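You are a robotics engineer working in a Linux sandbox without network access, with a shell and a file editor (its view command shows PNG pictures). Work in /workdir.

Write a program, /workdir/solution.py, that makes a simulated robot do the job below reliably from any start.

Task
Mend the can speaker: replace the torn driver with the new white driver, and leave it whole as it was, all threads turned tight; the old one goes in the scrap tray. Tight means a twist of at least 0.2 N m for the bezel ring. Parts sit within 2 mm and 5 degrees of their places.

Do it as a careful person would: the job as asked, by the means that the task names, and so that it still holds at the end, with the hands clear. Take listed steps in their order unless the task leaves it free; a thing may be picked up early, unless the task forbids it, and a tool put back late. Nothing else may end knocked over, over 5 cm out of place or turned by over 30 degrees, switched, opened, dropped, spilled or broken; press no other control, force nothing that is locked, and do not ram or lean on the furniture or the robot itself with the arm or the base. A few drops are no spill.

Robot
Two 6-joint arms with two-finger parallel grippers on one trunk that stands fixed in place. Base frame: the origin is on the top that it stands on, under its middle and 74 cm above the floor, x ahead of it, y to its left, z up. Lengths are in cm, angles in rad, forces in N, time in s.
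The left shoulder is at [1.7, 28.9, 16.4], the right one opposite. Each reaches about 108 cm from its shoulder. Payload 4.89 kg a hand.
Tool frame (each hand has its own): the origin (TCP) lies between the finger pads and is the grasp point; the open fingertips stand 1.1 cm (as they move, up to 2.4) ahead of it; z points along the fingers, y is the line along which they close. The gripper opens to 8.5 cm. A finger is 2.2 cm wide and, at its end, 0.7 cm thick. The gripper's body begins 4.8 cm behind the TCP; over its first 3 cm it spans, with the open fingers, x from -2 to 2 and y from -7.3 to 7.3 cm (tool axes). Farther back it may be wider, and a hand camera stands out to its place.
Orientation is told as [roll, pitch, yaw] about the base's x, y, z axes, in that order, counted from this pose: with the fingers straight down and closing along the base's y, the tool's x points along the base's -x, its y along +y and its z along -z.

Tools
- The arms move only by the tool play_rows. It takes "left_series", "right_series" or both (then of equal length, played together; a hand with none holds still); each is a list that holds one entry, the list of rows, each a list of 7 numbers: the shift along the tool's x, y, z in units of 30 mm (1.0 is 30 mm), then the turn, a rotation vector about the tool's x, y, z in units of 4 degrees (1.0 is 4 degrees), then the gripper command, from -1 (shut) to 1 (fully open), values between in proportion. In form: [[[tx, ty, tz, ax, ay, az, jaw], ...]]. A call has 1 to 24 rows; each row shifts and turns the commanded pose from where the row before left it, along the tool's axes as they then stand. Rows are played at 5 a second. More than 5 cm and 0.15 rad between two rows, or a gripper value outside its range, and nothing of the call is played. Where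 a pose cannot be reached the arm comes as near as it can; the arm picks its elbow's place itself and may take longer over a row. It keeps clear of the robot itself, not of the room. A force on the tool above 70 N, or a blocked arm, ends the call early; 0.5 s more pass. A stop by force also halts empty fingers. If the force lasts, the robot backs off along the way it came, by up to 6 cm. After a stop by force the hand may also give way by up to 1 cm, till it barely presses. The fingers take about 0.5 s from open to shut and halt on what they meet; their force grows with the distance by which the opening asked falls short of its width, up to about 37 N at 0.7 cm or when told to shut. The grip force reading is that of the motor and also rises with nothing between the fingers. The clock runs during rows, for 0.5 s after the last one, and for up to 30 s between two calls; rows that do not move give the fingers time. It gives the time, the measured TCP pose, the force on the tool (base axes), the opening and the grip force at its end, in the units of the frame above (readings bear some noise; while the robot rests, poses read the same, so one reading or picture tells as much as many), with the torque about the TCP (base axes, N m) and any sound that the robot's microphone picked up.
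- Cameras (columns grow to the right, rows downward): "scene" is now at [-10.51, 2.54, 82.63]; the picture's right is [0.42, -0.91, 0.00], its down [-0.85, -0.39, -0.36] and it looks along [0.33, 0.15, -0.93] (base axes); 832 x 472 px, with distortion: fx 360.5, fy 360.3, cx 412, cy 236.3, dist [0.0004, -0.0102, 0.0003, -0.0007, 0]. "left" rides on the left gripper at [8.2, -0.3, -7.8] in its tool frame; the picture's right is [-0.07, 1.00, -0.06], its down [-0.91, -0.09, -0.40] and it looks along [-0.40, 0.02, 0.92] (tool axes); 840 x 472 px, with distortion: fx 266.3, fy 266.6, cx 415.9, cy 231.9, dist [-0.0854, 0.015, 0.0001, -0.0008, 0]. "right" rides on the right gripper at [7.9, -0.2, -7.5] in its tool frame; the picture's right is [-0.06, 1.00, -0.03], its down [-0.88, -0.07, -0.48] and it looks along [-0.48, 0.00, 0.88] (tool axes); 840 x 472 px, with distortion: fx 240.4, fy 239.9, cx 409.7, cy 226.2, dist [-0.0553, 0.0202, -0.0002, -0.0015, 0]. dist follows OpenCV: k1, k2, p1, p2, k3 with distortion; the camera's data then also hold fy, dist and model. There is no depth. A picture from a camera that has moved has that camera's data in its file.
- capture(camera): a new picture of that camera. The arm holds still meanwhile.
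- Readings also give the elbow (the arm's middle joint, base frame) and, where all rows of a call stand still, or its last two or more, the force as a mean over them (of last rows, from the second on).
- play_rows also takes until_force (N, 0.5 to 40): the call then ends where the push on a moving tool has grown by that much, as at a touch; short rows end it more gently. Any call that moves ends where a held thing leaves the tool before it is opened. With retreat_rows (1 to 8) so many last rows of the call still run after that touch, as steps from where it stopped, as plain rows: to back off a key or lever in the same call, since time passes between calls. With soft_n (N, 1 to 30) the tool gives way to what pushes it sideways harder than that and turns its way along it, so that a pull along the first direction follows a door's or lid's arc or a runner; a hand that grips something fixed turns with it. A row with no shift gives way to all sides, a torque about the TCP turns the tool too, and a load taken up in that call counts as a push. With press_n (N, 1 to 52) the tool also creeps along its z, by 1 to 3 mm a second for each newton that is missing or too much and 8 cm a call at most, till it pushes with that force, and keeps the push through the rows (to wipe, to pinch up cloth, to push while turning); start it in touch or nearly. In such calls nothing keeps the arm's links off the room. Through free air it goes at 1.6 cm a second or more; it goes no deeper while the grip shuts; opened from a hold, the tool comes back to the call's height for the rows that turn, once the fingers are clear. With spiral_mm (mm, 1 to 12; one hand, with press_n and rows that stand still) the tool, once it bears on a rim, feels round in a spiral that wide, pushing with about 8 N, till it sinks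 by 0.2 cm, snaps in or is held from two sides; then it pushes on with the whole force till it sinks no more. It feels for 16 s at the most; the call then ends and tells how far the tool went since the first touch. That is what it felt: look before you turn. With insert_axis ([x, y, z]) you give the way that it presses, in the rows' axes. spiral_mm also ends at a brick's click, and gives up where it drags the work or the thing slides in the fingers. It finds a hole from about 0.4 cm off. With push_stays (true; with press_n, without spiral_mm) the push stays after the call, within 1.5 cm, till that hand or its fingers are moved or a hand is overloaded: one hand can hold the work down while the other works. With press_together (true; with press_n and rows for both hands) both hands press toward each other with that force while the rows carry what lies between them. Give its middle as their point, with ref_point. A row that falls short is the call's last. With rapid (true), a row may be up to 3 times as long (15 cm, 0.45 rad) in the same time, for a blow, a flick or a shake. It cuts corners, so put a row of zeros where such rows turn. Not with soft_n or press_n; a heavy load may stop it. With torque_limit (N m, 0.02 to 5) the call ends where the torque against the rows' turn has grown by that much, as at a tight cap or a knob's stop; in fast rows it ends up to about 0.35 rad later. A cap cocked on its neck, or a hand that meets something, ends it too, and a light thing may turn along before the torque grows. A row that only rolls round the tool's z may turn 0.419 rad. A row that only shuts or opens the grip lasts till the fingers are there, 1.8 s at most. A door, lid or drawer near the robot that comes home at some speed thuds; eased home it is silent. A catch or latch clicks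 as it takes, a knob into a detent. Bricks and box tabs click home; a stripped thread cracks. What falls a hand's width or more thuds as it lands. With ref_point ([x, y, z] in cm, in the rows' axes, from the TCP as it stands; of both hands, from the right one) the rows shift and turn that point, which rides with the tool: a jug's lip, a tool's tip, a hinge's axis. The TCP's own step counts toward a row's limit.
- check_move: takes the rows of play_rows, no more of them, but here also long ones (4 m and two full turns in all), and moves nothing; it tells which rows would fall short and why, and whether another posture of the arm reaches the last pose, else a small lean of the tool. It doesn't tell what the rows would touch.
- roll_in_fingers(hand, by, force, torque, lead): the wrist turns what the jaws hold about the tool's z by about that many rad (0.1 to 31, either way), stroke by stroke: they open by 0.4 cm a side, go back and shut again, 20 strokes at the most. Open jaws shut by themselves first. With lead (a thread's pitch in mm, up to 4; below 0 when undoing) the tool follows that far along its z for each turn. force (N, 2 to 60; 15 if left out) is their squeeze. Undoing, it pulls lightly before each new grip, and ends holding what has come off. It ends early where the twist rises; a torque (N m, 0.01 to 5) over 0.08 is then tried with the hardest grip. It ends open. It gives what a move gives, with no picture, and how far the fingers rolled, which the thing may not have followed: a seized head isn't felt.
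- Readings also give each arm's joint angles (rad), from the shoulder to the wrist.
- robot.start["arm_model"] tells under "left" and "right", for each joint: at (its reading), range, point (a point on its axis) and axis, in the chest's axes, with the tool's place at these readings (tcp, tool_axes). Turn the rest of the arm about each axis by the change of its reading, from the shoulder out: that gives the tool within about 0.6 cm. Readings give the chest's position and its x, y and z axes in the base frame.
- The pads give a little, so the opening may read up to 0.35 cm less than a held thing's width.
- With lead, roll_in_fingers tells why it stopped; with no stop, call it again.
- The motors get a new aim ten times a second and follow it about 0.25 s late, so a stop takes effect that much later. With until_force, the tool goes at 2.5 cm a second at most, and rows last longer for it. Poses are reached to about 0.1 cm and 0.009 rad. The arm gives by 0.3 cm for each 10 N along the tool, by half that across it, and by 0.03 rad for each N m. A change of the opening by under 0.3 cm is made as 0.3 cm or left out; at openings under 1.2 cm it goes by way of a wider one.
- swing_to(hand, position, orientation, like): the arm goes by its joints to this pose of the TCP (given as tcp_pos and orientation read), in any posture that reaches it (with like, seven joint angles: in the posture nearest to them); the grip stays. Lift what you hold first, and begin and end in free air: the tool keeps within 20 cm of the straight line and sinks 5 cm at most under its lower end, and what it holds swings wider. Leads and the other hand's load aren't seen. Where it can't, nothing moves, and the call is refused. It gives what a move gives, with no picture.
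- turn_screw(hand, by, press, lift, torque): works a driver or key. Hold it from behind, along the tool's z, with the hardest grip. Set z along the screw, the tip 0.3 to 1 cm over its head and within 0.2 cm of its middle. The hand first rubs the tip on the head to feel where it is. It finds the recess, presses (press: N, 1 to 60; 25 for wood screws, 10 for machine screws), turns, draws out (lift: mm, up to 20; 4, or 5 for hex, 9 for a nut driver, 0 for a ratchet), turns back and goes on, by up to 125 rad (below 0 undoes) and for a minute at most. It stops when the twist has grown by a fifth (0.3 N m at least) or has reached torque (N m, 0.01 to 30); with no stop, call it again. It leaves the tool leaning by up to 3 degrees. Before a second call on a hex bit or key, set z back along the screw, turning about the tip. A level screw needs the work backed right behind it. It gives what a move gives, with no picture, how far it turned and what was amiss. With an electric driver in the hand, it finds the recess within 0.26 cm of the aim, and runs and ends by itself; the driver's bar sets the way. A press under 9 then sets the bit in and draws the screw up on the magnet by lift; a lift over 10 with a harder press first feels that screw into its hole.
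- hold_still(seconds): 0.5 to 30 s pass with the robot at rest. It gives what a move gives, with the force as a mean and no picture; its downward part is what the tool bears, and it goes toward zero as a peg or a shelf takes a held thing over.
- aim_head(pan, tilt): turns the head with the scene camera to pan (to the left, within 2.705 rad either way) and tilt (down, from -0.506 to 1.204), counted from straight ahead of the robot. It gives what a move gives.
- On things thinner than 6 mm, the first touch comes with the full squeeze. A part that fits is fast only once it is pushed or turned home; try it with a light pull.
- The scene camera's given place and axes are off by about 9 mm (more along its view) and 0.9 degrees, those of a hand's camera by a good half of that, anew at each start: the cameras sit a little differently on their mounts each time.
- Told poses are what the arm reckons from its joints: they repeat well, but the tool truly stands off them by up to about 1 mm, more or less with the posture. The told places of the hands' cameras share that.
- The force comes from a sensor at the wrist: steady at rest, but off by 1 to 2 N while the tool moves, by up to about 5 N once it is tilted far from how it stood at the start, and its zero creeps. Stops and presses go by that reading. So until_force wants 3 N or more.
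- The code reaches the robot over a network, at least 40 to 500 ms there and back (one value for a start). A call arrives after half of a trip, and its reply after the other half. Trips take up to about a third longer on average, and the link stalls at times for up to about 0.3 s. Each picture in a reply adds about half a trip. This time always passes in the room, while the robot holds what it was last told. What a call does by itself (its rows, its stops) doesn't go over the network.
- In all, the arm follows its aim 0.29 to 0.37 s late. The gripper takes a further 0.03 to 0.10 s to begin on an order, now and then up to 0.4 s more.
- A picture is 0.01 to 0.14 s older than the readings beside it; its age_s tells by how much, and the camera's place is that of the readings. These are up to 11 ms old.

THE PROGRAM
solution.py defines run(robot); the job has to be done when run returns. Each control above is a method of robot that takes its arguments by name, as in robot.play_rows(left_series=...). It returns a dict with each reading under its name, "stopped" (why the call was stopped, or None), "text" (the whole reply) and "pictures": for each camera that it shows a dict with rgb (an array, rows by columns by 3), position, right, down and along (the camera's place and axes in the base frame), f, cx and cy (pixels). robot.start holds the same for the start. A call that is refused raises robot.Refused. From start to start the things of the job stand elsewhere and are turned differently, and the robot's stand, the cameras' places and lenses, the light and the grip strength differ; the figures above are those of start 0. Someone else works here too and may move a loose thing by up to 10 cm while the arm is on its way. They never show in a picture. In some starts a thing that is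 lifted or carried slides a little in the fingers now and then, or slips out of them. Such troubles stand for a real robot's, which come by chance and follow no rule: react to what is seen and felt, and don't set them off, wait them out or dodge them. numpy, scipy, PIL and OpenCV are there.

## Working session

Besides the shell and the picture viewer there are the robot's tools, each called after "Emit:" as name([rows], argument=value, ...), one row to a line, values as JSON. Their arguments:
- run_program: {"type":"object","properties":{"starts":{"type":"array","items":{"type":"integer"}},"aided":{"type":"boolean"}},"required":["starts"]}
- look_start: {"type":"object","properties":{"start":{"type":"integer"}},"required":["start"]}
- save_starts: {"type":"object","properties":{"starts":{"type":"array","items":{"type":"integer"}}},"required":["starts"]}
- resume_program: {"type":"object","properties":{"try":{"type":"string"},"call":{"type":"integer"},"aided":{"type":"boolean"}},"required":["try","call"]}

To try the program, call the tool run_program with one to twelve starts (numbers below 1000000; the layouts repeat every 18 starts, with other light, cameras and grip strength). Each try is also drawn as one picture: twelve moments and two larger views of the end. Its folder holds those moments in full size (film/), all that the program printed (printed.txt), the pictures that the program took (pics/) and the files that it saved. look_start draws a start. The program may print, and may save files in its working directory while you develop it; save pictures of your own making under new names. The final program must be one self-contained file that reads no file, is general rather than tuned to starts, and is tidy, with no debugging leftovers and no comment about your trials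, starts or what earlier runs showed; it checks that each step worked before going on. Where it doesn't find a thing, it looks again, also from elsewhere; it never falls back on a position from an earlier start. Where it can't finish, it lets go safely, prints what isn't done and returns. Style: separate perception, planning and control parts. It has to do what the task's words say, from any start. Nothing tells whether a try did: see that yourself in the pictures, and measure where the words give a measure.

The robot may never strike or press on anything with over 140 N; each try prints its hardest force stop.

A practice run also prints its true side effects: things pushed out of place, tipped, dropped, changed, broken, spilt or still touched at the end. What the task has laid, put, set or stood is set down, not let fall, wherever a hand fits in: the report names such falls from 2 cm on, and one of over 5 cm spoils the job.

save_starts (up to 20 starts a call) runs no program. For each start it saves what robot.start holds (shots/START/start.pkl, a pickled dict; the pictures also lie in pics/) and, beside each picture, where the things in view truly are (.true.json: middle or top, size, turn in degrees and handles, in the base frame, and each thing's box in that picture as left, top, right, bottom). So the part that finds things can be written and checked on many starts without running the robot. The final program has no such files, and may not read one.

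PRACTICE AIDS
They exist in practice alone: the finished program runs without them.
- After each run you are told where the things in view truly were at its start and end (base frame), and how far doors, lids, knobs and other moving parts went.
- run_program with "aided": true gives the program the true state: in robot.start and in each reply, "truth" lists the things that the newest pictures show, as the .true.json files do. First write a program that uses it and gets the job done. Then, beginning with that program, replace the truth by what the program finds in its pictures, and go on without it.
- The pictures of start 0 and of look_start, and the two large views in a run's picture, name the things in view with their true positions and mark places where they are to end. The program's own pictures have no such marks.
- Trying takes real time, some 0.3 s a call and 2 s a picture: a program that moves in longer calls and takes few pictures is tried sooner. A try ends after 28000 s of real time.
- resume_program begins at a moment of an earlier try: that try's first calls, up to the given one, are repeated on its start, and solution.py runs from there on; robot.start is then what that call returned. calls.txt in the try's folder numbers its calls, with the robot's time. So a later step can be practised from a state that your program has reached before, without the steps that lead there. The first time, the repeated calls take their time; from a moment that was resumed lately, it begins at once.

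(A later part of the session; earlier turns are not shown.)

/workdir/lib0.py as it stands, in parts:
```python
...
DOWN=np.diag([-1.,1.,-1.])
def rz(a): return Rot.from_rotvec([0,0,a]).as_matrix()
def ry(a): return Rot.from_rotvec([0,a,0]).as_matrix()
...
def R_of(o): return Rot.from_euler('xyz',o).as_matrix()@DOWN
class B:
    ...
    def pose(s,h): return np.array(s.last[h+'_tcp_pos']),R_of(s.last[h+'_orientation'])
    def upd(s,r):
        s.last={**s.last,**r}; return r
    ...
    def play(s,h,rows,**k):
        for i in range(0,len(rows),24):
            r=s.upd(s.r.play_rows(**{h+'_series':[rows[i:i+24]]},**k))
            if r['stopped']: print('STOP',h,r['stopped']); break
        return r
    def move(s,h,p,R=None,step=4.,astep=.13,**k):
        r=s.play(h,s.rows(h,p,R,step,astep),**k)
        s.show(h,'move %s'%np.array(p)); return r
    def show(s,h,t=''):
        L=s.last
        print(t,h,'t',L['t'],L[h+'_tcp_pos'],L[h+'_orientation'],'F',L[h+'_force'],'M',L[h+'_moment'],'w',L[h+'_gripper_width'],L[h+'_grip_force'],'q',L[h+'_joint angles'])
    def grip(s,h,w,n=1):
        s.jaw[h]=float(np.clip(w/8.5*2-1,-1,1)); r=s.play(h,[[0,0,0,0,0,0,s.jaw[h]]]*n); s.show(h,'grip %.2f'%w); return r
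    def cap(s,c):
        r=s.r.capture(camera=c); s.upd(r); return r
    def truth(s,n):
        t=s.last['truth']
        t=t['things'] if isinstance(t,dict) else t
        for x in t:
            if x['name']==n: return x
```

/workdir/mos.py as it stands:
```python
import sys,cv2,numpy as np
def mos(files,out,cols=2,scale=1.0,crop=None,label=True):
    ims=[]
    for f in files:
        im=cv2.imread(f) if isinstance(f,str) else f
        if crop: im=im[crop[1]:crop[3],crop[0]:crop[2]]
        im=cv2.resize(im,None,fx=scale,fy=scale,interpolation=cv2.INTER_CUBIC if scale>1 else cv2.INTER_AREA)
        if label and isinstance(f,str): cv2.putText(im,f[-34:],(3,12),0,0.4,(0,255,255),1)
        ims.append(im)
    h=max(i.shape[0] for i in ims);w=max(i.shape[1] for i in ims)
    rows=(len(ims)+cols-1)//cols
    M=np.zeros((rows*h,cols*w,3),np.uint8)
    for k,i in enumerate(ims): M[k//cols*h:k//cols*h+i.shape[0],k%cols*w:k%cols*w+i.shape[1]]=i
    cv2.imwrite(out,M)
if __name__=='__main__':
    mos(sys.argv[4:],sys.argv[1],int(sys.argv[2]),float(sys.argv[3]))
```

View /workdir/runs/003_start0/film.png

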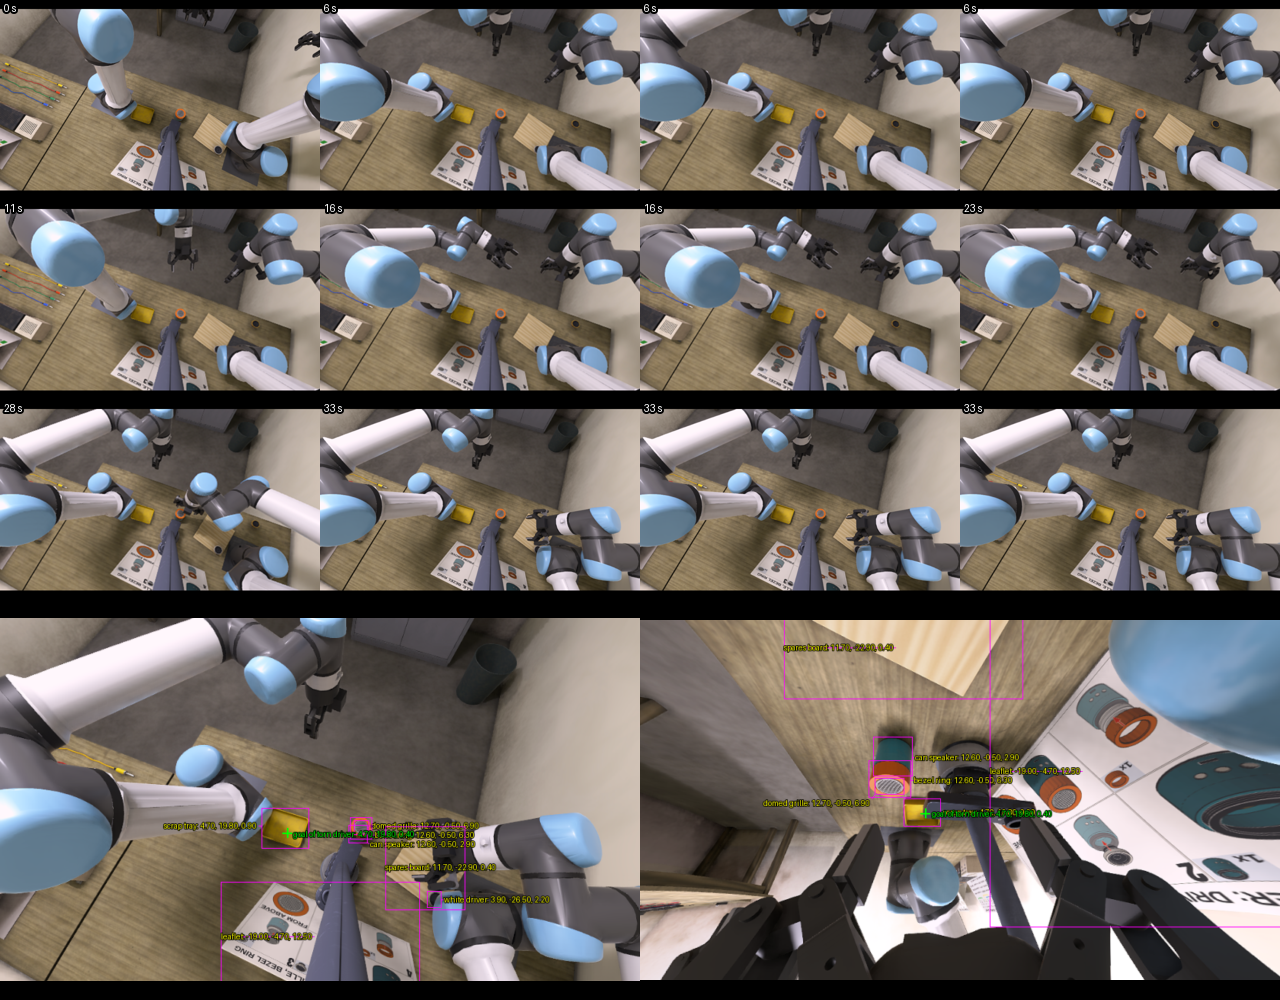

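```bash
cd /workdir; P=runs/003_start0/pics; python3 mos.py tmp/a.png 2 1 $P/006_left.png $P/008_left.png $P/011_left.png $P/014_left.png $P/019_left.png $P/022_right.png $P/025_right.png $P/031_right.png
```

```text
(no output)
```

View /workdir/tmp/a.png

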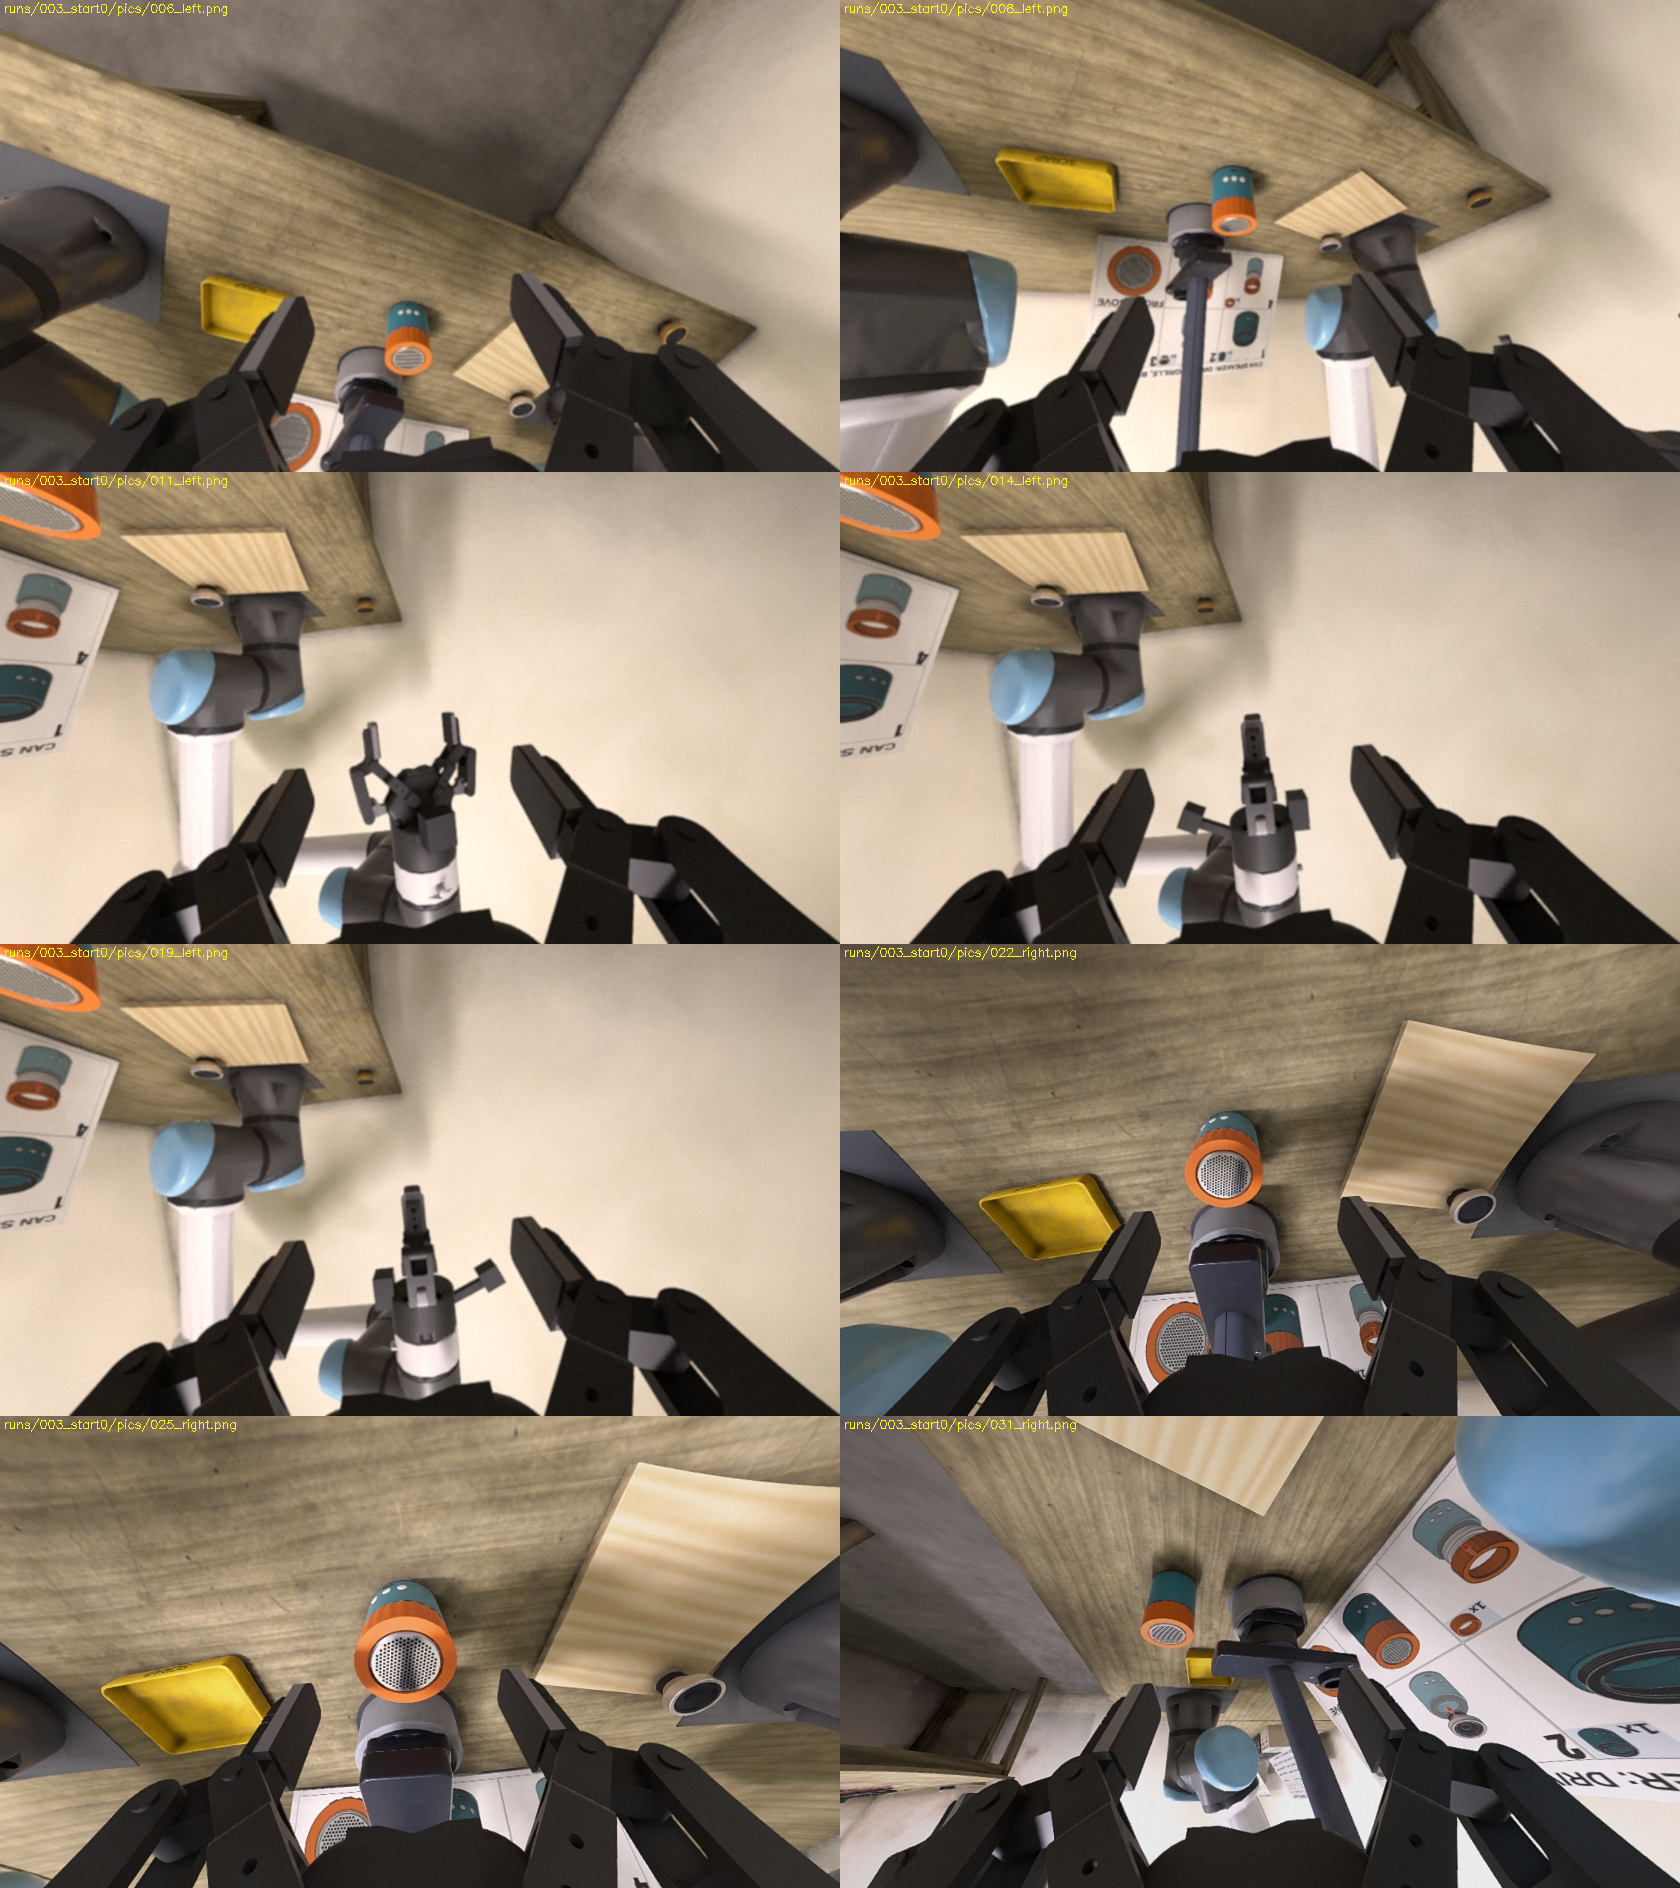

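```bash
cd /workdir; cat lib0.py > solution.py; cat >> solution.py <<'E'
def tr(b,c='right'):
    b.cap(c)
    print('   ',[(x['name'][:8],x['centre'],x['yaw'],x['tilt']) for x in b.last['truth'] if x['name'] in('can speaker','bezel ring','domed grille','torn driver')])
def run(robot):
    b=B(robot)
    ring=b.truth('bezel ring'); c=np.array(ring['centre']); z0,z1=ring['foot_top_z']
    R=rz(2.7)@DOWN
    b.move('right',[30,-15,30],R)
    b.move('right',[c[0]+3,c[1],14],R)
    b.grip('right',7)
    b.move('right',[c[0],c[1],12],R,step=1)
    b.move('right',[c[0],c[1],z0+2.6],R,step=1)
    b.upd(robot.hold_still(seconds=.5)); b.show('right','still')
    b.grip('right',0,2)
    tr(b)
    j=-1
    for k in range(2):
        b.play('right',[[0,0,0,0,0,-.5,j]]*3); b.show('right','turn free'); 
    tr(b)
    for F in (10,20,30,40):
        r=b.play('right',[[0,0,0,0,0,0,j]]*4+[[0,0,0,0,0,-.5,j]]*4,press_n=F,push_stays=True); b.show('right','turn press %d'%F)
        print([l for l in r['text'].split('\n') if not l.startswith(('left_','right_','chest','head'))])
        tr(b)
E
```

```text
(no output)
```

Emit:
run_program(starts=[0], aided=true)

```text
start 0: the program ran to its end; ended at 27 s after 19 calls; force stops 0; side effects: cs body is still touched; cs bezel is still touched; picture: runs/004_start0/film.png
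truly, at the start (base frame, cm): can speaker middle [12.6, -0.5, 2.9], turned 111.0 degrees; white driver middle [3.9, -26.5, 2.2], turned 177.0 degrees; domed grille middle [12.7, -0.5, 6.9], turned 111.0 degrees; bezel ring middle [12.6, -0.5, 6.3], turned 111.0 degrees; scrap top [4.7, 19.8, 0.4], turned 97.0 degrees; full-range driver middle [27.1, -42.6, 1.3], turned 61.0 degrees
truly, at the end (base frame, cm): can speaker middle [12.7, -0.4, 2.9], turned 140.0 degrees; white driver middle [3.9, -26.5, 2.2], turned 177.0 degrees; domed grille middle [12.7, -0.4, 6.9], turned 140.0 degrees; bezel ring middle [12.7, -0.4, 6.3], turned 145.0 degrees; scrap top [4.7, 19.8, 0.4], turned 97.0 degrees; scrap tray middle [4.7, 19.8, 0.9], turned 97.0 degrees; spares board middle [11.7, -22.9, 0.4], turned 78.0 degrees; leaflet middle [-19.0, -4.7, 12.5], turned 92.0 degrees; full-range driver middle [27.1, -42.6, 1.3], turned 61.0 degrees
ght t 12.4 [12.57, -0.53, 7.73] [-0.002, 0.007, 2.702] F [-0.1, 0.2, 0.4] M [-0.04, -0.01, 0.02] w 7.03 0.2 q [1.093, 0.031, 0.0, 2.299, 2.332, 1.578, -1.609]
grip 0.00 right t 14.4 [12.59, -0.48, 7.78] [0.0, 0.007, 2.702] F [-0.1, 0.8, 3.4] M [-0.15, 0.0, 0.0] w 5.62 36.5 q [1.093, 0.033, 0.0, 2.295, 2.328, 1.578, -1.609]
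    [('can spea', [12.6, -0.5, 2.9], 111.0, 0), ('domed gr', [12.6, -0.6, 6.9], 111.0, 0), ('bezel ri', [12.6, -0.5, 6.3], 111.0, 0)]
turn free right t 15.8 [12.58, -0.49, 7.78] [0.002, 0.007, 2.805] F [-0.2, 0.1, 3.5] M [-0.04, 0.01, -0.1] w 5.62 36.6 q [1.093, 0.033, 0.0, 2.293, 2.327, 1.578, -1.71]
turn free right t 17.1 [12.59, -0.48, 7.78] [0.002, 0.007, 2.908] F [0.4, -0.6, 3.3] M [0.06, 0.03, -0.09] w 5.62 36.8 q [1.093, 0.033, 0.0, 2.295, 2.327, 1.578, -1.815]
    [('can spea', [12.6, -0.5, 2.9], 123.0, 0), ('domed gr', [12.6, -0.6, 6.9], 123.0, 0), ('bezel ri', [12.6, -0.5, 6.3], 123.0, 0)]
turn press 10 right t 19.5 [12.59, -0.47, 7.77] [0.002, 0.005, 3.044] F [-2.6, -0.1, 11.6] M [-0.14, 0.02, -0.17] w 5.62 36.6 q [1.093, 0.033, 0.0, 2.295, 2.328, 1.576, -1.951]
['t: 19.5', "right joints allow a turn about the tool's z of: [4.887, -1.047]"]
    [('can spea', [12.6, -0.5, 2.9], 131.0, 0), ('domed gr', [12.6, -0.5, 6.9], 131.0, 0), ('bezel ri', [12.6, -0.5, 6.3], 131.0, 0)]
turn press 20 right t 22.0 [12.65, -0.44, 7.75] [0.002, 0.005, -3.105] F [-1.1, -0.3, 19.4] M [-0.13, -0.11, -0.3] w 5.62 36.7 q [1.091, 0.033, 0.0, 2.295, 2.33, 1.576, -2.086]
['t: 22.0', "right joints allow a turn about the tool's z of: [5.061, -0.873]"]
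    [('can spea', [12.7, -0.4, 2.9], 136.0, 0), ('domed gr', [12.7, -0.5, 6.9], 136.0, 0), ('bezel ri', [12.7, -0.4, 6.3], 139.0, 0)]
turn press 30 right t 24.4 [12.69, -0.42, 7.22] [-0.002, 0.007, -2.969] F [-1.2, -1.5, 24.7] M [-0.13, 0.04, -0.25] w 5.59 36.7 q [1.091, 0.044, 0.0, 2.304, 2.353, 1.574, -2.224]
['t: 24.4', "right joints allow a turn about the tool's z of: [5.236, -0.698]"]
    [('can spea', [12.7, -0.4, 2.9], 137.0, 0), ('domed gr', [12.7, -0.5, 6.9], 137.0, 0), ('bezel ri', [12.7, -0.4, 6.3], 142.0, 0)]
turn press 40 right t 26.8 [12.73, -0.38, 5.84] [-0.001, 0.009, -2.833] F [-0.5, -3.4, 35.0] M [-0.18, -0.01, -0.53] w 5.55 35.2 q [1.089, 0.077, 0.0, 2.32, 2.403, 1.574, -2.361]
['t: 26.8', "right joints allow a turn about the tool's z of: [5.411, -0.524]"]
    [('can spea', [12.7, -0.4, 2.9], 140.0, 0), ('domed gr', [12.7, -0.4, 6.9], 140.0, 0), ('bezel ri', [12.7, -0.4, 6.3], 145.0, 0)]
```

```bash
cd /workdir; cat $(ls -d runs/* | tail -1)/printed.txt
```

```text
move [ 30 -15  30] right t 4.9 [29.98, -15.03, 30.01] [0.0, 0.003, 2.704] F [-0.4, 0.6, 0.3] M [-0.08, -0.06, 0.0] w 8.51 0.0 q [0.466, -0.377, 0.0, 1.991, 1.616, 1.574, -2.238]
move [15.6 -0.5 14. ] right t 7.0 [15.64, -0.37, 14.0] [0.003, 0.001, 2.693] F [0.0, 0.6, 0.3] M [-0.07, 0.01, 0.01] w 8.51 0.0 q [1.025, -0.063, 0.0, 2.187, 2.121, 1.573, -1.667]
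grip 7.00 right t 8.1 [15.65, -0.37, 14.01] [0.002, 0.0, 2.693] F [0.0, 0.5, 0.2] M [-0.06, 0.0, 0.01] w 7.03 0.0 q [1.025, -0.065, 0.0, 2.189, 2.122, 1.571, -1.669]
move [12.6 -0.5 12. ] right t 9.6 [12.65, -0.49, 12.05] [-0.003, -0.005, 2.702] F [0.4, 0.5, -0.1] M [-0.05, 0.07, 0.01] w 7.03 0.0 q [1.084, -0.054, 0.0, 2.239, 2.189, 1.566, -1.618]
move [12.6 -0.5  7.7] right t 11.3 [12.57, -0.52, 7.72] [-0.002, 0.007, 2.702] F [0.0, 0.5, 0.4] M [-0.07, 0.01, 0.02] w 7.03 0.1 q [1.093, 0.033, 0.0, 2.297, 2.332, 1.578, -1.609]
still right t 12.4 [12.57, -0.53, 7.73] [-0.002, 0.007, 2.702] F [-0.1, 0.2, 0.4] M [-0.04, -0.01, 0.02] w 7.03 0.2 q [1.093, 0.031, 0.0, 2.299, 2.332, 1.578, -1.609]
grip 0.00 right t 14.4 [12.59, -0.48, 7.78] [0.0, 0.007, 2.702] F [-0.1, 0.8, 3.4] M [-0.15, 0.0, 0.0] w 5.62 36.5 q [1.093, 0.033, 0.0, 2.295, 2.328, 1.578, -1.609]
    [('can spea', [12.6, -0.5, 2.9], 111.0, 0), ('domed gr', [12.6, -0.6, 6.9], 111.0, 0), ('bezel ri', [12.6, -0.5, 6.3], 111.0, 0)]
turn free right t 15.8 [12.58, -0.49, 7.78] [0.002, 0.007, 2.805] F [-0.2, 0.1, 3.5] M [-0.04, 0.01, -0.1] w 5.62 36.6 q [1.093, 0.033, 0.0, 2.293, 2.327, 1.578, -1.71]
turn free right t 17.1 [12.59, -0.48, 7.78] [0.002, 0.007, 2.908] F [0.4, -0.6, 3.3] M [0.06, 0.03, -0.09] w 5.62 36.8 q [1.093, 0.033, 0.0, 2.295, 2.327, 1.578, -1.815]
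    [('can spea', [12.6, -0.5, 2.9], 123.0, 0), ('domed gr', [12.6, -0.6, 6.9], 123.0, 0), ('bezel ri', [12.6, -0.5, 6.3], 123.0, 0)]
turn press 10 right t 19.5 [12.59, -0.47, 7.77] [0.002, 0.005, 3.044] F [-2.6, -0.1, 11.6] M [-0.14, 0.02, -0.17] w 5.62 36.6 q [1.093, 0.033, 0.0, 2.295, 2.328, 1.576, -1.951]
['t: 19.5', "right joints allow a turn about the tool's z of: [4.887, -1.047]"]
    [('can spea', [12.6, -0.5, 2.9], 131.0, 0), ('domed gr', [12.6, -0.5, 6.9], 131.0, 0), ('bezel ri', [12.6, -0.5, 6.3], 131.0, 0)]
turn press 20 right t 22.0 [12.65, -0.44, 7.75] [0.002, 0.005, -3.105] F [-1.1, -0.3, 19.4] M [-0.13, -0.11, -0.3] w 5.62 36.7 q [1.091, 0.033, 0.0, 2.295, 2.33, 1.576, -2.086]
['t: 22.0', "right joints allow a turn about the tool's z of: [5.061, -0.873]"]
    [('can spea', [12.7, -0.4, 2.9], 136.0, 0), ('domed gr', [12.7, -0.5, 6.9], 136.0, 0), ('bezel ri', [12.7, -0.4, 6.3], 139.0, 0)]
turn press 30 right t 24.4 [12.69, -0.42, 7.22] [-0.002, 0.007, -2.969] F [-1.2, -1.5, 24.7] M [-0.13, 0.04, -0.25] w 5.59 36.7 q [1.091, 0.044, 0.0, 2.304, 2.353, 1.574, -2.224]
['t: 24.4', "right joints allow a turn about the tool's z of: [5.236, -0.698]"]
    [('can spea', [12.7, -0.4, 2.9], 137.0, 0), ('domed gr', [12.7, -0.5, 6.9], 137.0, 0), ('bezel ri', [12.7, -0.4, 6.3], 142.0, 0)]
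turn press 40 right t 26.8 [12.73, -0.38, 5.84] [-0.001, 0.009, -2.833] F [-0.5, -3.4, 35.0] M [-0.18, -0.01, -0.53] w 5.55 35.2 q [1.089, 0.077, 0.0, 2.32, 2.403, 1.574, -2.361]
['t: 26.8', "right joints allow a turn about the tool's z of: [5.411, -0.524]"]
    [('can spea', [12.7, -0.4, 2.9], 140.0, 0), ('domed gr', [12.7, -0.4, 6.9], 140.0, 0), ('bezel ri', [12.7, -0.4, 6.3], 145.0, 0)]
```

```bash
cd /workdir; cat > kin.py <<'E'
import numpy as np, json, cv2
MIR=np.array([1.,-1.,1.])
BASE=np.array([6.,42.,16.4])
Z=np.array([0,0,1.])
def fk(side,q):
    q=np.atleast_2d(q); 
    if q.shape[1]==7: q=q[:,[0,1,3,4,5,6]]
    c=lambda a:np.cos(a)[:,None]; s=lambda a:np.sin(a)[:,None]
    u=np.c_[np.cos(q[:,0]),-np.sin(q[:,0]),0*q[:,0]]; n=np.cross(Z,u)
    up=s(q[:,1])*u+c(q[:,1])*Z; a=q[:,1]+q[:,2]; fo=s(a)*u+c(a)*Z; b=a-q[:,3]
    e=c(b)*u-s(b)*Z; f=-c(b)*Z-s(b)*u
    el=BASE-.7*n+42.5*up; w1=el+39.2*fo; w2=w1-12.7*n; w3=w2+10*e
    z=f*s(q[:,4])-n*c(q[:,4]); y0=np.cross(z,-e); x=-e*c(q[:,5])-y0*s(q[:,5]); y=np.cross(z,x)
    p=w3+24.2*z
    caps=[(BASE-10*Z+0*n,BASE+2*Z+0*n,6),(BASE-3.8*n,BASE-15.8*n,6),(BASE-13.8*n,BASE-13.8*n+40*up,5),(el-2*n,el-14*n,5.5),(el+fo,el+39*fo,3.8),(w1+2*n,w1-12*n,4),(w2-e,w2+11*e,4),(w3-2*z,w3+6*z,4),(w3+6*z,w3+13*z,4)]
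    R=np.stack([x,y,z],-1)
    if side=='right':
        p=p*MIR; R=R*MIR[:,None]*MIR[None,:]; caps=[(a*MIR,b*MIR,r) for a,b,r in caps]
    return p,R,caps
class Cam:
    def __init__(s,f):
        if isinstance(f,str):
            d=json.load(open(f.replace('.png','.json'))); s.im=cv2.imread(f)
        else: d=f; s.im=d['rgb'][...,::-1].copy()
        s.p=np.array(d['position']); s.R=np.array([d['right'],d['down'],d['along']]).T
        s.K=np.array([[d['f'],0,d['cx']],[0,d['fy'],d['cy']],[0,0,1]]); s.d=np.array(d['dist'],float)
    def proj(s,P):
        Q=(np.atleast_2d(P)-s.p)@s.R
        return cv2.projectPoints(Q.reshape(-1,1,3),np.zeros(3),np.zeros(3),s.K,s.d)[0].reshape(-1,2)
    def ray(s,uv):
        n=cv2.undistortPoints(np.array(uv,float).reshape(-1,1,2),s.K,s.d).reshape(-1,2)
        return np.c_[n,np.ones(len(n))]@s.R.T
    def ortho(s,o,a,b,ra,rb,res):
        A,Bv=np.meshgrid(np.arange(*ra,1/res),np.arange(*rb,1/res)[::-1])
        P=np.array(o)+A[...,None]*np.array(a)+Bv[...,None]*np.array(b)
        uv=s.proj(P.reshape(-1,3)).reshape(*A.shape,2).astype(np.float32)
        im=cv2.remap(s.im,uv[...,0],uv[...,1],cv2.INTER_CUBIC)
        st=1 if res>=25 else 5
        for x in range(int(ra[0]),int(ra[1]),1):
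            if x%st==0: cv2.line(im,(int((x-ra[0])*res),0),(int((x-ra[0])*res),9999),(0,160,0) if x else (0,0,255),1); cv2.putText(im,str(x),(int((x-ra[0])*res),12),0,.35,(0,0,255))
        for y in range(int(rb[0]),int(rb[1]),1):
            if y%st==0: cv2.line(im,(0,int((rb[1]-y)*res)),(9999,int((rb[1]-y)*res)),(0,160,0) if y else (0,0,255),1); cv2.putText(im,str(y),(0,int((rb[1]-y)*res)),0,.35,(0,0,255))
        return im
E
python3 - <<'E'
from kin import *
from mos import mos
import pickle
np.set_printoptions(precision=3,suppress=True)
print(fk('left',[0.035, -0.264, 0.0, 2.506, 2.32, 0.374, -1.484])[:2])
print(fk('right',[0.412, -1.051, 0.0, 2.534, 1.529, 1.075, -1.475])[:2])
from lib0 import R_of
print(R_of([0.001, -0.498, 1.895]))
P='runs/003_start0/pics/'
a=Cam(P+'014_left.png').ortho([35.03,-15,24.99],[-1,0,0],[0,0,1],(-9,13),(-3,22),30)
b=Cam(P+'016_left.png').ortho([35.01,-15,24.97],[-1,0,0],[0,0,1],(-9,9),(-3,22),30)
c=Cam(P+'031_right.png').ortho([0,0,0],[1,0,0],[0,0,1],(-20,20),(-3,40),17)
d=Cam(P+'008_left.png').ortho([0,0,0],[0,1,0],[0,0,1],(-15,15),(-3,60),12)
g=lambda i:(255*(i/255.)**.6).astype(np.uint8)
mos([g(a),g(b),g(c),g(d)],'tmp/a.png',2)
E
```

```text
(array([[34.989,  5.036, 25.013]]), array([[[-0.001,  1.   , -0.004],
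        [ 0.364, -0.003, -0.931],
        [-0.931, -0.003, -0.364]]]))
(array([[  8.056, -13.914,  20.143]]), array([[[ 0.283, -0.947, -0.153],
        [-0.832, -0.322,  0.452],
        [-0.477, -0.   , -0.879]]]))
[[ 0.28  -0.948 -0.153]
 [-0.833 -0.319  0.452]
 [-0.478  0.001 -0.879]]
```

View /workdir/tmp/a.png

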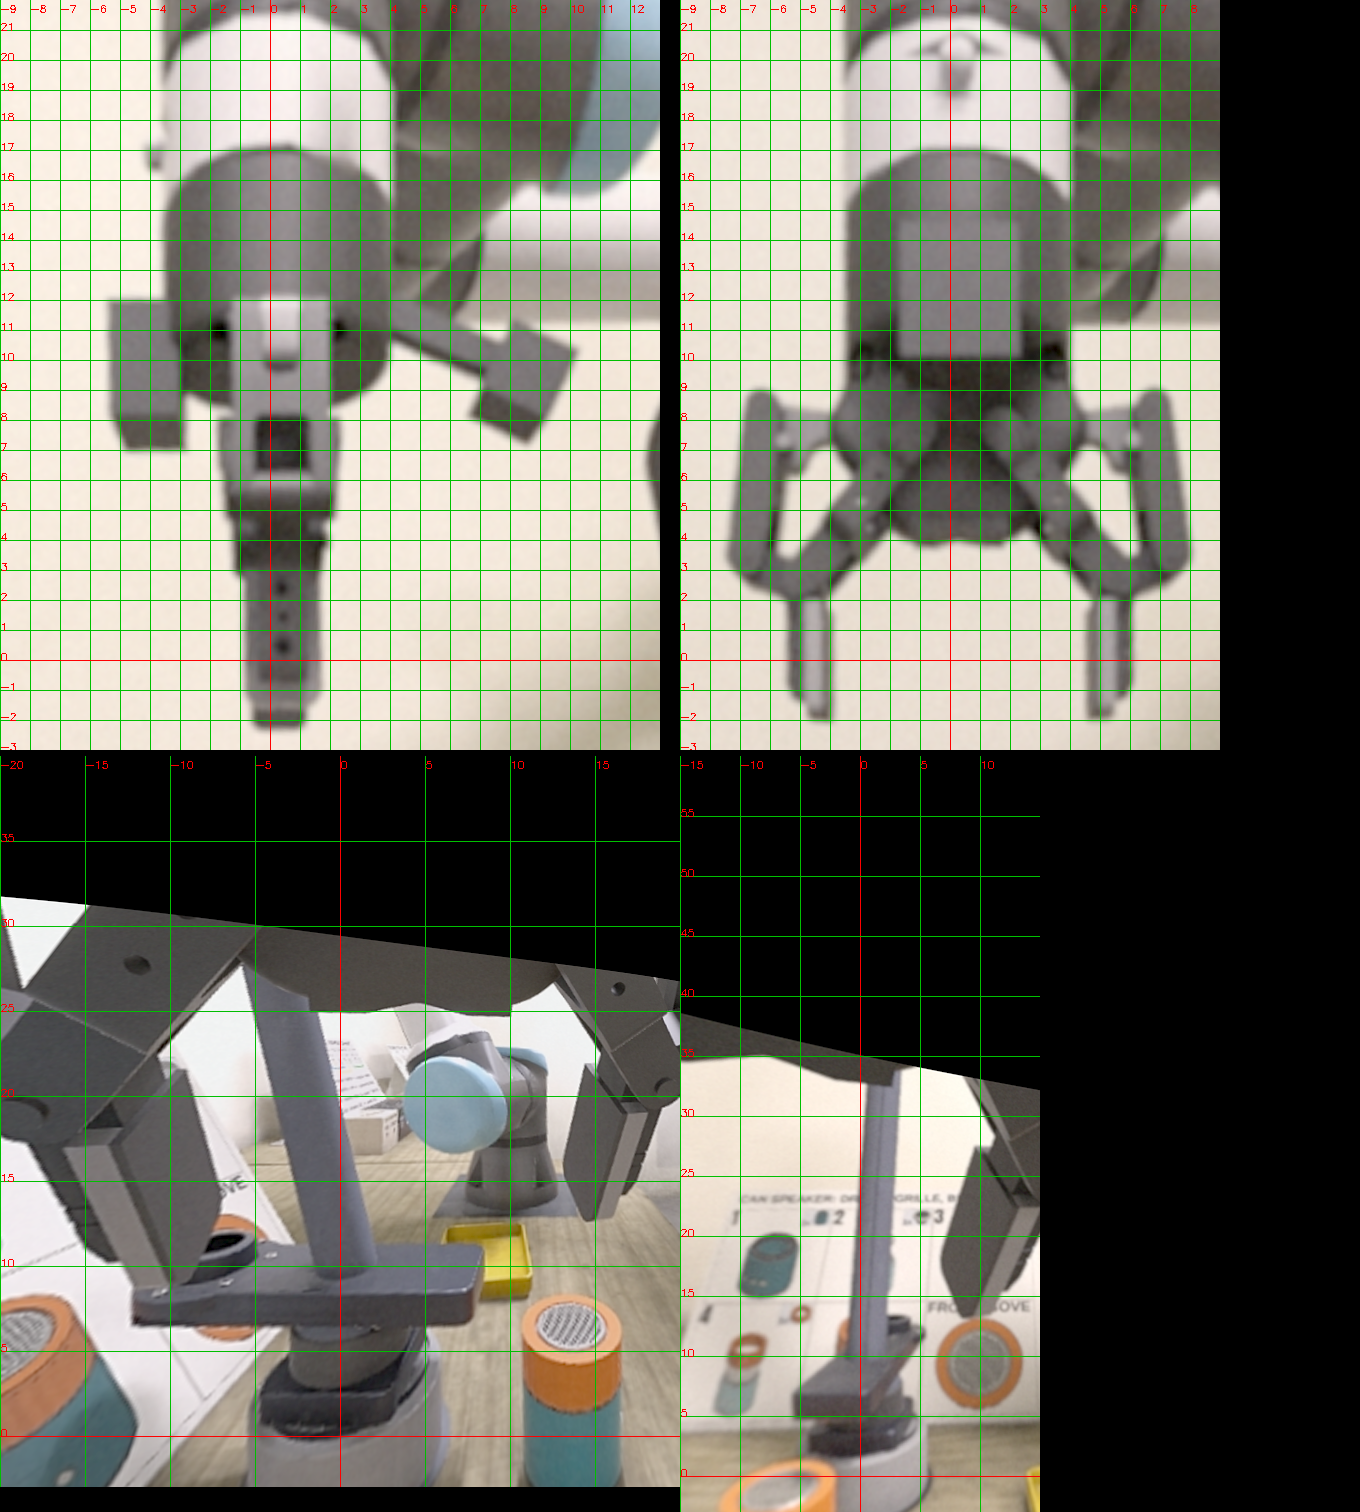

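```bash
cd /workdir; cat > model0.py <<'E'
MIR=np.array([1.,-1.,1.]); BASE=np.array([6.,42.,16.4]); UP=np.array([0,0,1.])
LIM=np.array([[-2.96706, 2.96706], [-1.65806, 1.95477], [0.03491, 2.86234], [-1.15192, 4.76475], [0.15, 2.96706], [-3.05433, 3.05433]])
def dot(a,b): return np.sum(a*b,-1)
def ik(side,p,R):
    p=np.atleast_2d(p); R=np.broadcast_to(R,(len(p),3,3))
    if side=='right': p=p*MIR; R=R*MIR[:,None]*MIR[None,:]
    x,z=R[:,:,0],R[:,:,2]
    c=p-24.2*z-BASE; d=np.hypot(c[:,0],c[:,1])
    with np.errstate(invalid='ignore'):
        psi=np.arctan2(c[:,1],c[:,0])+np.arcsin(13.4/d)
        u=np.c_[np.cos(psi),np.sin(psi),0*psi]; n=np.cross(UP,u)
        q4=np.arccos(np.clip(-dot(z,n),-1,1)); b=np.arctan2(-dot(z,u),-z[:,2])
        e=np.cos(b)[:,None]*u-np.sin(b)[:,None]*UP
        w=c-10*e; r,h=dot(w,u),w[:,2]
        q2=np.arccos((r*r+h*h-42.5**2-39.2**2)/(2*42.5*39.2))
        q1=np.arctan2(r,h)-np.arctan2(39.2*np.sin(q2),42.5+39.2*np.cos(q2))
        q5=np.arctan2(-dot(x,np.cross(z,-e)),-dot(x,e))
    return np.c_[-psi,q1,q2,q1+q2-b,q4,q5]
def tip(w):
    s=.6556-(8.5-w)/11.43
    return 1.1+5.45*(np.sqrt(1-s*s)-.755)
def hand_spheres(w):
    t=tip(w); S=[]
    for s in(-1,1):
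        for z in(.6,1.6,2.6,3.6):
            for x in(-.45,.45): S.append([x,s*(w/2+.7),t-z,.7])
        S+=[[0,s*(w/2+.7),t-5,1.5],[0,s*(w/2+2.1),t-5.4,1.5],[0,s*(w/4+3.7),t/2-7,1.5],[0,s*(5+w/14),t-9.9,1.5],[0,s*(1.3+w/6),-6.4,2.1],[0,s*2.6,-8.8,2.3]]
        S+=[[-4.3,s*.8,-9,1.45],[-4.3,s*.8,-11,1.45]]
    S+=[[0,0,-6.6,2.1],[0,0,-10.6,3.8],[0,0,-13,3.9],[8.5,-.2,-9,1.9],[5.8,0,-10.3,1.2]]
    return np.array(S)
def spheres(side,q,w):
    q=np.atleast_2d(q)
    if q.shape[1]==7: q=q[:,[0,1,3,4,5,6]]
    c=lambda a:np.cos(a)[:,None]; s=lambda a:np.sin(a)[:,None]
    u=np.c_[np.cos(q[:,0]),-np.sin(q[:,0]),0*q[:,0]]; n=np.cross(UP,u)
    up=s(q[:,1])*u+c(q[:,1])*UP; a=q[:,1]+q[:,2]; fo=s(a)*u+c(a)*UP; b=a-q[:,3]
    e=c(b)*u-s(b)*UP; f=-c(b)*UP-s(b)*u
    el=BASE-.7*n+42.5*up; w1=el+39.2*fo; w2=w1-12.7*n; w3=w2+10*e
    z=f*s(q[:,4])-n*c(q[:,4]); y0=np.cross(z,-e); x=-e*c(q[:,5])-y0*s(q[:,5]); y=np.cross(z,x)
    p=w3+24.2*z; R=np.stack([x,y,z],-1)
    caps=[('base',BASE-10*UP+0*n,BASE+2*UP+0*n,6,4),('shoulder',BASE-3.8*n,BASE-15.8*n,6,4),('upper',BASE-13.8*n+4*up,BASE-13.8*n+40*up,5,10),('elbow',el-2*n,el-14*n,5.5,4),('fore',el+fo,el+39*fo,3.8,12),('w1',w1+2*n,w1-12*n,4,5),('w2',w2-e,w2+11*e,4,5),('w3',w3-2*z,w3+8.5*z,4,5)]
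    P=[];r=[];names=[]
    for nm,a,b,rad,k in caps:
        P.append(a[:,None]+np.linspace(0,1,k)[None,:,None]*(b-a)[:,None]); r+=[rad]*k; names+=[nm]*k
    H=hand_spheres(w); P.append(p[:,None]+np.einsum('nij,kj->nki',R,H[:,:3])); r+=list(H[:,3])
    names+=(['finger']*8+['link']*6+['box']*2)*2+['body']*3+['cam']*2
    P=np.concatenate(P,1)
    return (P*MIR if side=='right' else P),np.array(r),np.array(names)
def sd_box(P,c,h):
    d=np.abs(P-c)-h; return np.linalg.norm(np.maximum(d,0),axis=-1)+np.minimum(d.max(-1),0)
def sd_cyl(P,c,r,z0,z1):
    d=np.stack([np.hypot(P[...,0]-c[0],P[...,1]-c[1])-r,np.abs(P[...,2]-(z0+z1)/2)-(z1-z0)/2],-1); return np.linalg.norm(np.maximum(d,0),axis=-1)+np.minimum(d.max(-1),0)
def sd_cap(P,a,b,r):
    a=np.array(a,float);b=np.array(b,float);t=np.clip((P-a)@(b-a)/((b-a)@(b-a)),0,1); return np.linalg.norm(P-a-t[...,None]*(b-a),axis=-1)-r
def mast(P): return np.stack([sd_cyl(P,(0,0),5.5,0,8),sd_box(P,[-2,0,9.2],[10,2.6,1.3]),sd_cap(P,[0,0,10],[-14,0,75],1.8)],-1)
def tool_R(az,tilt,flip=False):
    "az: side on which the hand leans; tilt from vertical; camera on the upper side unless flip"
    R=rz(az)@ry(tilt)@DOWN
    return R@rz(np.pi) if flip else R
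E
cat lib0.py model0.py > solution.py; cat >> solution.py <<'E'
import re
def run(robot):
    b=B(robot); rng=np.random.default_rng(0); data=[]
    def probe(h,p1,R1):
        p0,R0=b.pose(h); w=Rot.from_matrix(R0.T@R1).as_rotvec(); p1=np.array(p1,float)
        def rows(ts):
            out=[];pa,Ra=p0,R0
            for t in ts:
                pb,Rb=p0+(p1-p0)*t,R0@Rot.from_rotvec(w*t).as_matrix()
                out.append([*map(float,Ra.T@(pb-pa)/3),*map(float,np.degrees(Rot.from_matrix(Ra.T@Rb).as_rotvec())/4),b.jaw[h]]); pa,Ra=pb,Rb
            return out
        ts=np.linspace(0,1,25)[1:]
        t=robot.check_move(**{h+'_series':[rows(ts)]})['text']; m=re.search(r'\(row (\d+): ([^;]*)',t)
        if not m: return
        k=int(m.group(1))
        if k<3: return
        ts=np.r_[np.linspace(0,ts[k-3],9)[1:],np.linspace(ts[k-3],ts[k-1],17)[1:]]
        t=robot.check_move(**{h+'_series':[rows(ts)]})['text']; m=re.search(r'\(row (\d+): ([^;]*); short by ([\d.]+)',t)
        if not m: print(t); return
        t=ts[int(m.group(1))-1]; o='left' if h=='right' else 'right'
        data.append((h,p0+(p1-p0)*t,R0@Rot.from_rotvec(w*t).as_matrix(),b.last[h+'_gripper_width'],b.last[o+'_joint angles'],b.last[o+'_gripper_width'],m.group(2),float(m.group(3))))
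    b.move('right',[35,-12,25],rz(1.57)@DOWN)
    for st in ([20,-8,20],[8,-14,16]):
        b.move('right',st,rz(1.57 if st[0]>10 else 1.57)@DOWN)
        for i in range(25):
            probe('right',[rng.uniform(-5,8),rng.uniform(-3,8),rng.uniform(0,12)],rz(1.57+rng.uniform(-2,2))@DOWN)
    b.move('right',[30,-12,28],rz(1.57)@DOWN)
    b.move('left',[45,15,30],rz(.5)@DOWN)
    b.move('left',[32,3,10],tool_R(.7,1.1)); b.grip('left',5.6); b.grip('right',6.5)
    for i in range(40):
        probe('right',[32+rng.normal()*1,3+rng.normal()*1,10],rz(.7+np.pi+rng.uniform(-.6,.6))@ry(rng.uniform(0,.9))@rz(-(.7+np.pi)+1.57+rng.uniform(-2,2))@DOWN)
    b.move('right',[30,-15,28],rz(1.57)@DOWN)
    b.move('left',[45,15,30],rz(.5)@DOWN)
    b.move('left',[55,40,30],DOWN)
    b.move('right',[20,10,20],rz(1.57)@DOWN)
    for i in range(25):
        probe('right',[rng.uniform(0,16),rng.uniform(22,36),rng.uniform(0,8)],rz(1.57+rng.uniform(-2,2))@DOWN)
    b.move('right',[20,-8,20],rz(1.57)@DOWN)
    for i in range(25):
        probe('right',[rng.uniform(0,20),-rng.uniform(25,36),rng.uniform(0,8)],rz(1.57+rng.uniform(-2,1.5))@DOWN)
    pickle.dump(data,open('probe.pkl','wb')); print(len(data))
E
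```

```text
(no output)
```

Emit:
run_program(starts=[10], aided=true)

```text
start 10: the program ran to its end; ended at 41 s after 250 calls; force stops 0; side effects: none; picture: runs/005_start10/film.png
truly, at the start (base frame, cm): can speaker middle [19.1, 3.4, 2.4], turned 121.0 degrees; white driver middle [17.8, -11.3, 0.8], turned 12.0 degrees; domed grille middle [19.1, 3.4, 6.4], turned 121.0 degrees; bezel ring middle [19.1, 3.4, 5.8], turned 121.0 degrees; scrap top [9.0, 17.3, -0.1], turned 116.0 degrees
truly, at the end (base frame, cm): can speaker middle [19.1, 3.4, 2.4], turned 121.0 degrees; white driver middle [17.8, -11.3, 0.8], turned 12.0 degrees; domed grille middle [19.1, 3.4, 6.4], turned 121.0 degrees; bezel ring middle [19.1, 3.4, 5.8], turned 121.0 degrees; scrap top [9.0, 17.3, -0.1], turned 116.0 degrees; spares board middle [11.3, -23.1, 0.0], turned 69.0 degrees; scrap tray middle [9.0, 17.3, 0.5], turned 116.0 degrees; leaflet middle [-18.7, -4.5, 12.1], turned 87.0 degrees; full-range driver middle [27.4, -46.4, 0.8], turned 54.0 degrees
[32  3 10] left t 19.6 [32.15, 2.98, 10.01] [-0.007, 1.101, 0.698] F [1.7, -0.6, 1.6] M [0.16, -0.09, -0.29] w 8.53 0.1 q [0.257, 0.328, 0.0, 2.046, 1.527, 0.75, 0.571]
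grip 5.60 left t 20.8 [32.15, 2.98, 10.0] [-0.007, 1.101, 0.698] F [1.3, -0.9, 1.5] M [0.18, -0.11, -0.29] w 5.64 0.0 q [0.257, 0.328, 0.0, 2.046, 1.527, 0.75, 0.571]
grip 6.50 right t 21.9 [30.06, -12.11, 27.94] [0.007, -0.007, 1.571] F [0.0, 0.2, -0.8] M [-0.03, 0.0, 0.0] w 6.53 0.0 q [0.529, -0.311, 0.0, 2.002, 1.689, 1.56, -1.042]
move [ 30 -15  28] right t 25.3 [29.97, -14.99, 27.95] [-0.002, 0.0, 1.562] F [-0.1, 0.7, -0.2] M [-0.1, -0.02, 0.01] w 6.53 0.1 q [0.464, -0.374, 0.0, 2.042, 1.67, 1.571, -1.098]
move [45 15 30] left t 27.8 [44.96, 14.97, 30.14] [-0.004, 0.002, 0.501] F [0.0, -0.3, -0.5] M [-0.01, -0.01, -0.01] w 5.64 0.0 q [0.319, -0.082, 0.0, 1.766, 1.684, 1.567, 0.82]
move [55 40 30] left t 30.2 [55.01, 39.97, 30.11] [0.007, -0.003, -0.002] F [-0.3, -0.1, -0.3] M [-0.01, -0.06, 0.0] w 5.64 0.1 q [-0.232, -0.042, 0.0, 1.73, 1.693, 1.576, -0.234]
move [20 10 20] right t 32.7 [19.91, 9.97, 19.99] [-0.002, 0.004, 1.571] F [0.4, -0.2, -0.1] M [0.03, 0.02, 0.01] w 6.53 0.0 q [1.059, 0.134, 0.0, 1.81, 1.941, 1.574, -0.511]
every row is in reach
every row is in reach
every row is in reach
every row is in reach
every row is in reach
every row is in reach
every row is in reach
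every row is in reach
every row is in reach
every row is in reach
every row is in reach
every row is in reach
every row is in reach
every row is in reach
every row is in reach
every row is in reach
every row is in reach
every row is in reach
every row is in reach
every row is in reach
every row is in reach
every row is in reach
every row is in reach
every row is in reach
every row is in reach
move [20 -8 20] right t 37.6 [20.11, -7.96, 19.92] [-0.002, -0.005, 1.571] F [0.1, -0.2, -0.4] M [0.02, 0.0, 0.02] w 6.53 0.0 q [0.805, -0.307, 0.0, 2.211, 1.909, 1.567, -0.768]
every row is in reach
every row is in reach
every row is in reach
every row is in reach
every row is in reach
every row is in reach
every row is in reach
every row is in reach
every row is in reach
every row is in reach
every row is in reach
every row is in reach
every row is in reach
every row is in reach
every row is in reach
every row is in reach
every row is in reach
every row is in reach
every row is in reach
every row is in reach
every row is in reach
every row is in reach
every row is in reach
every row is in reach
every row is in reach
10
```

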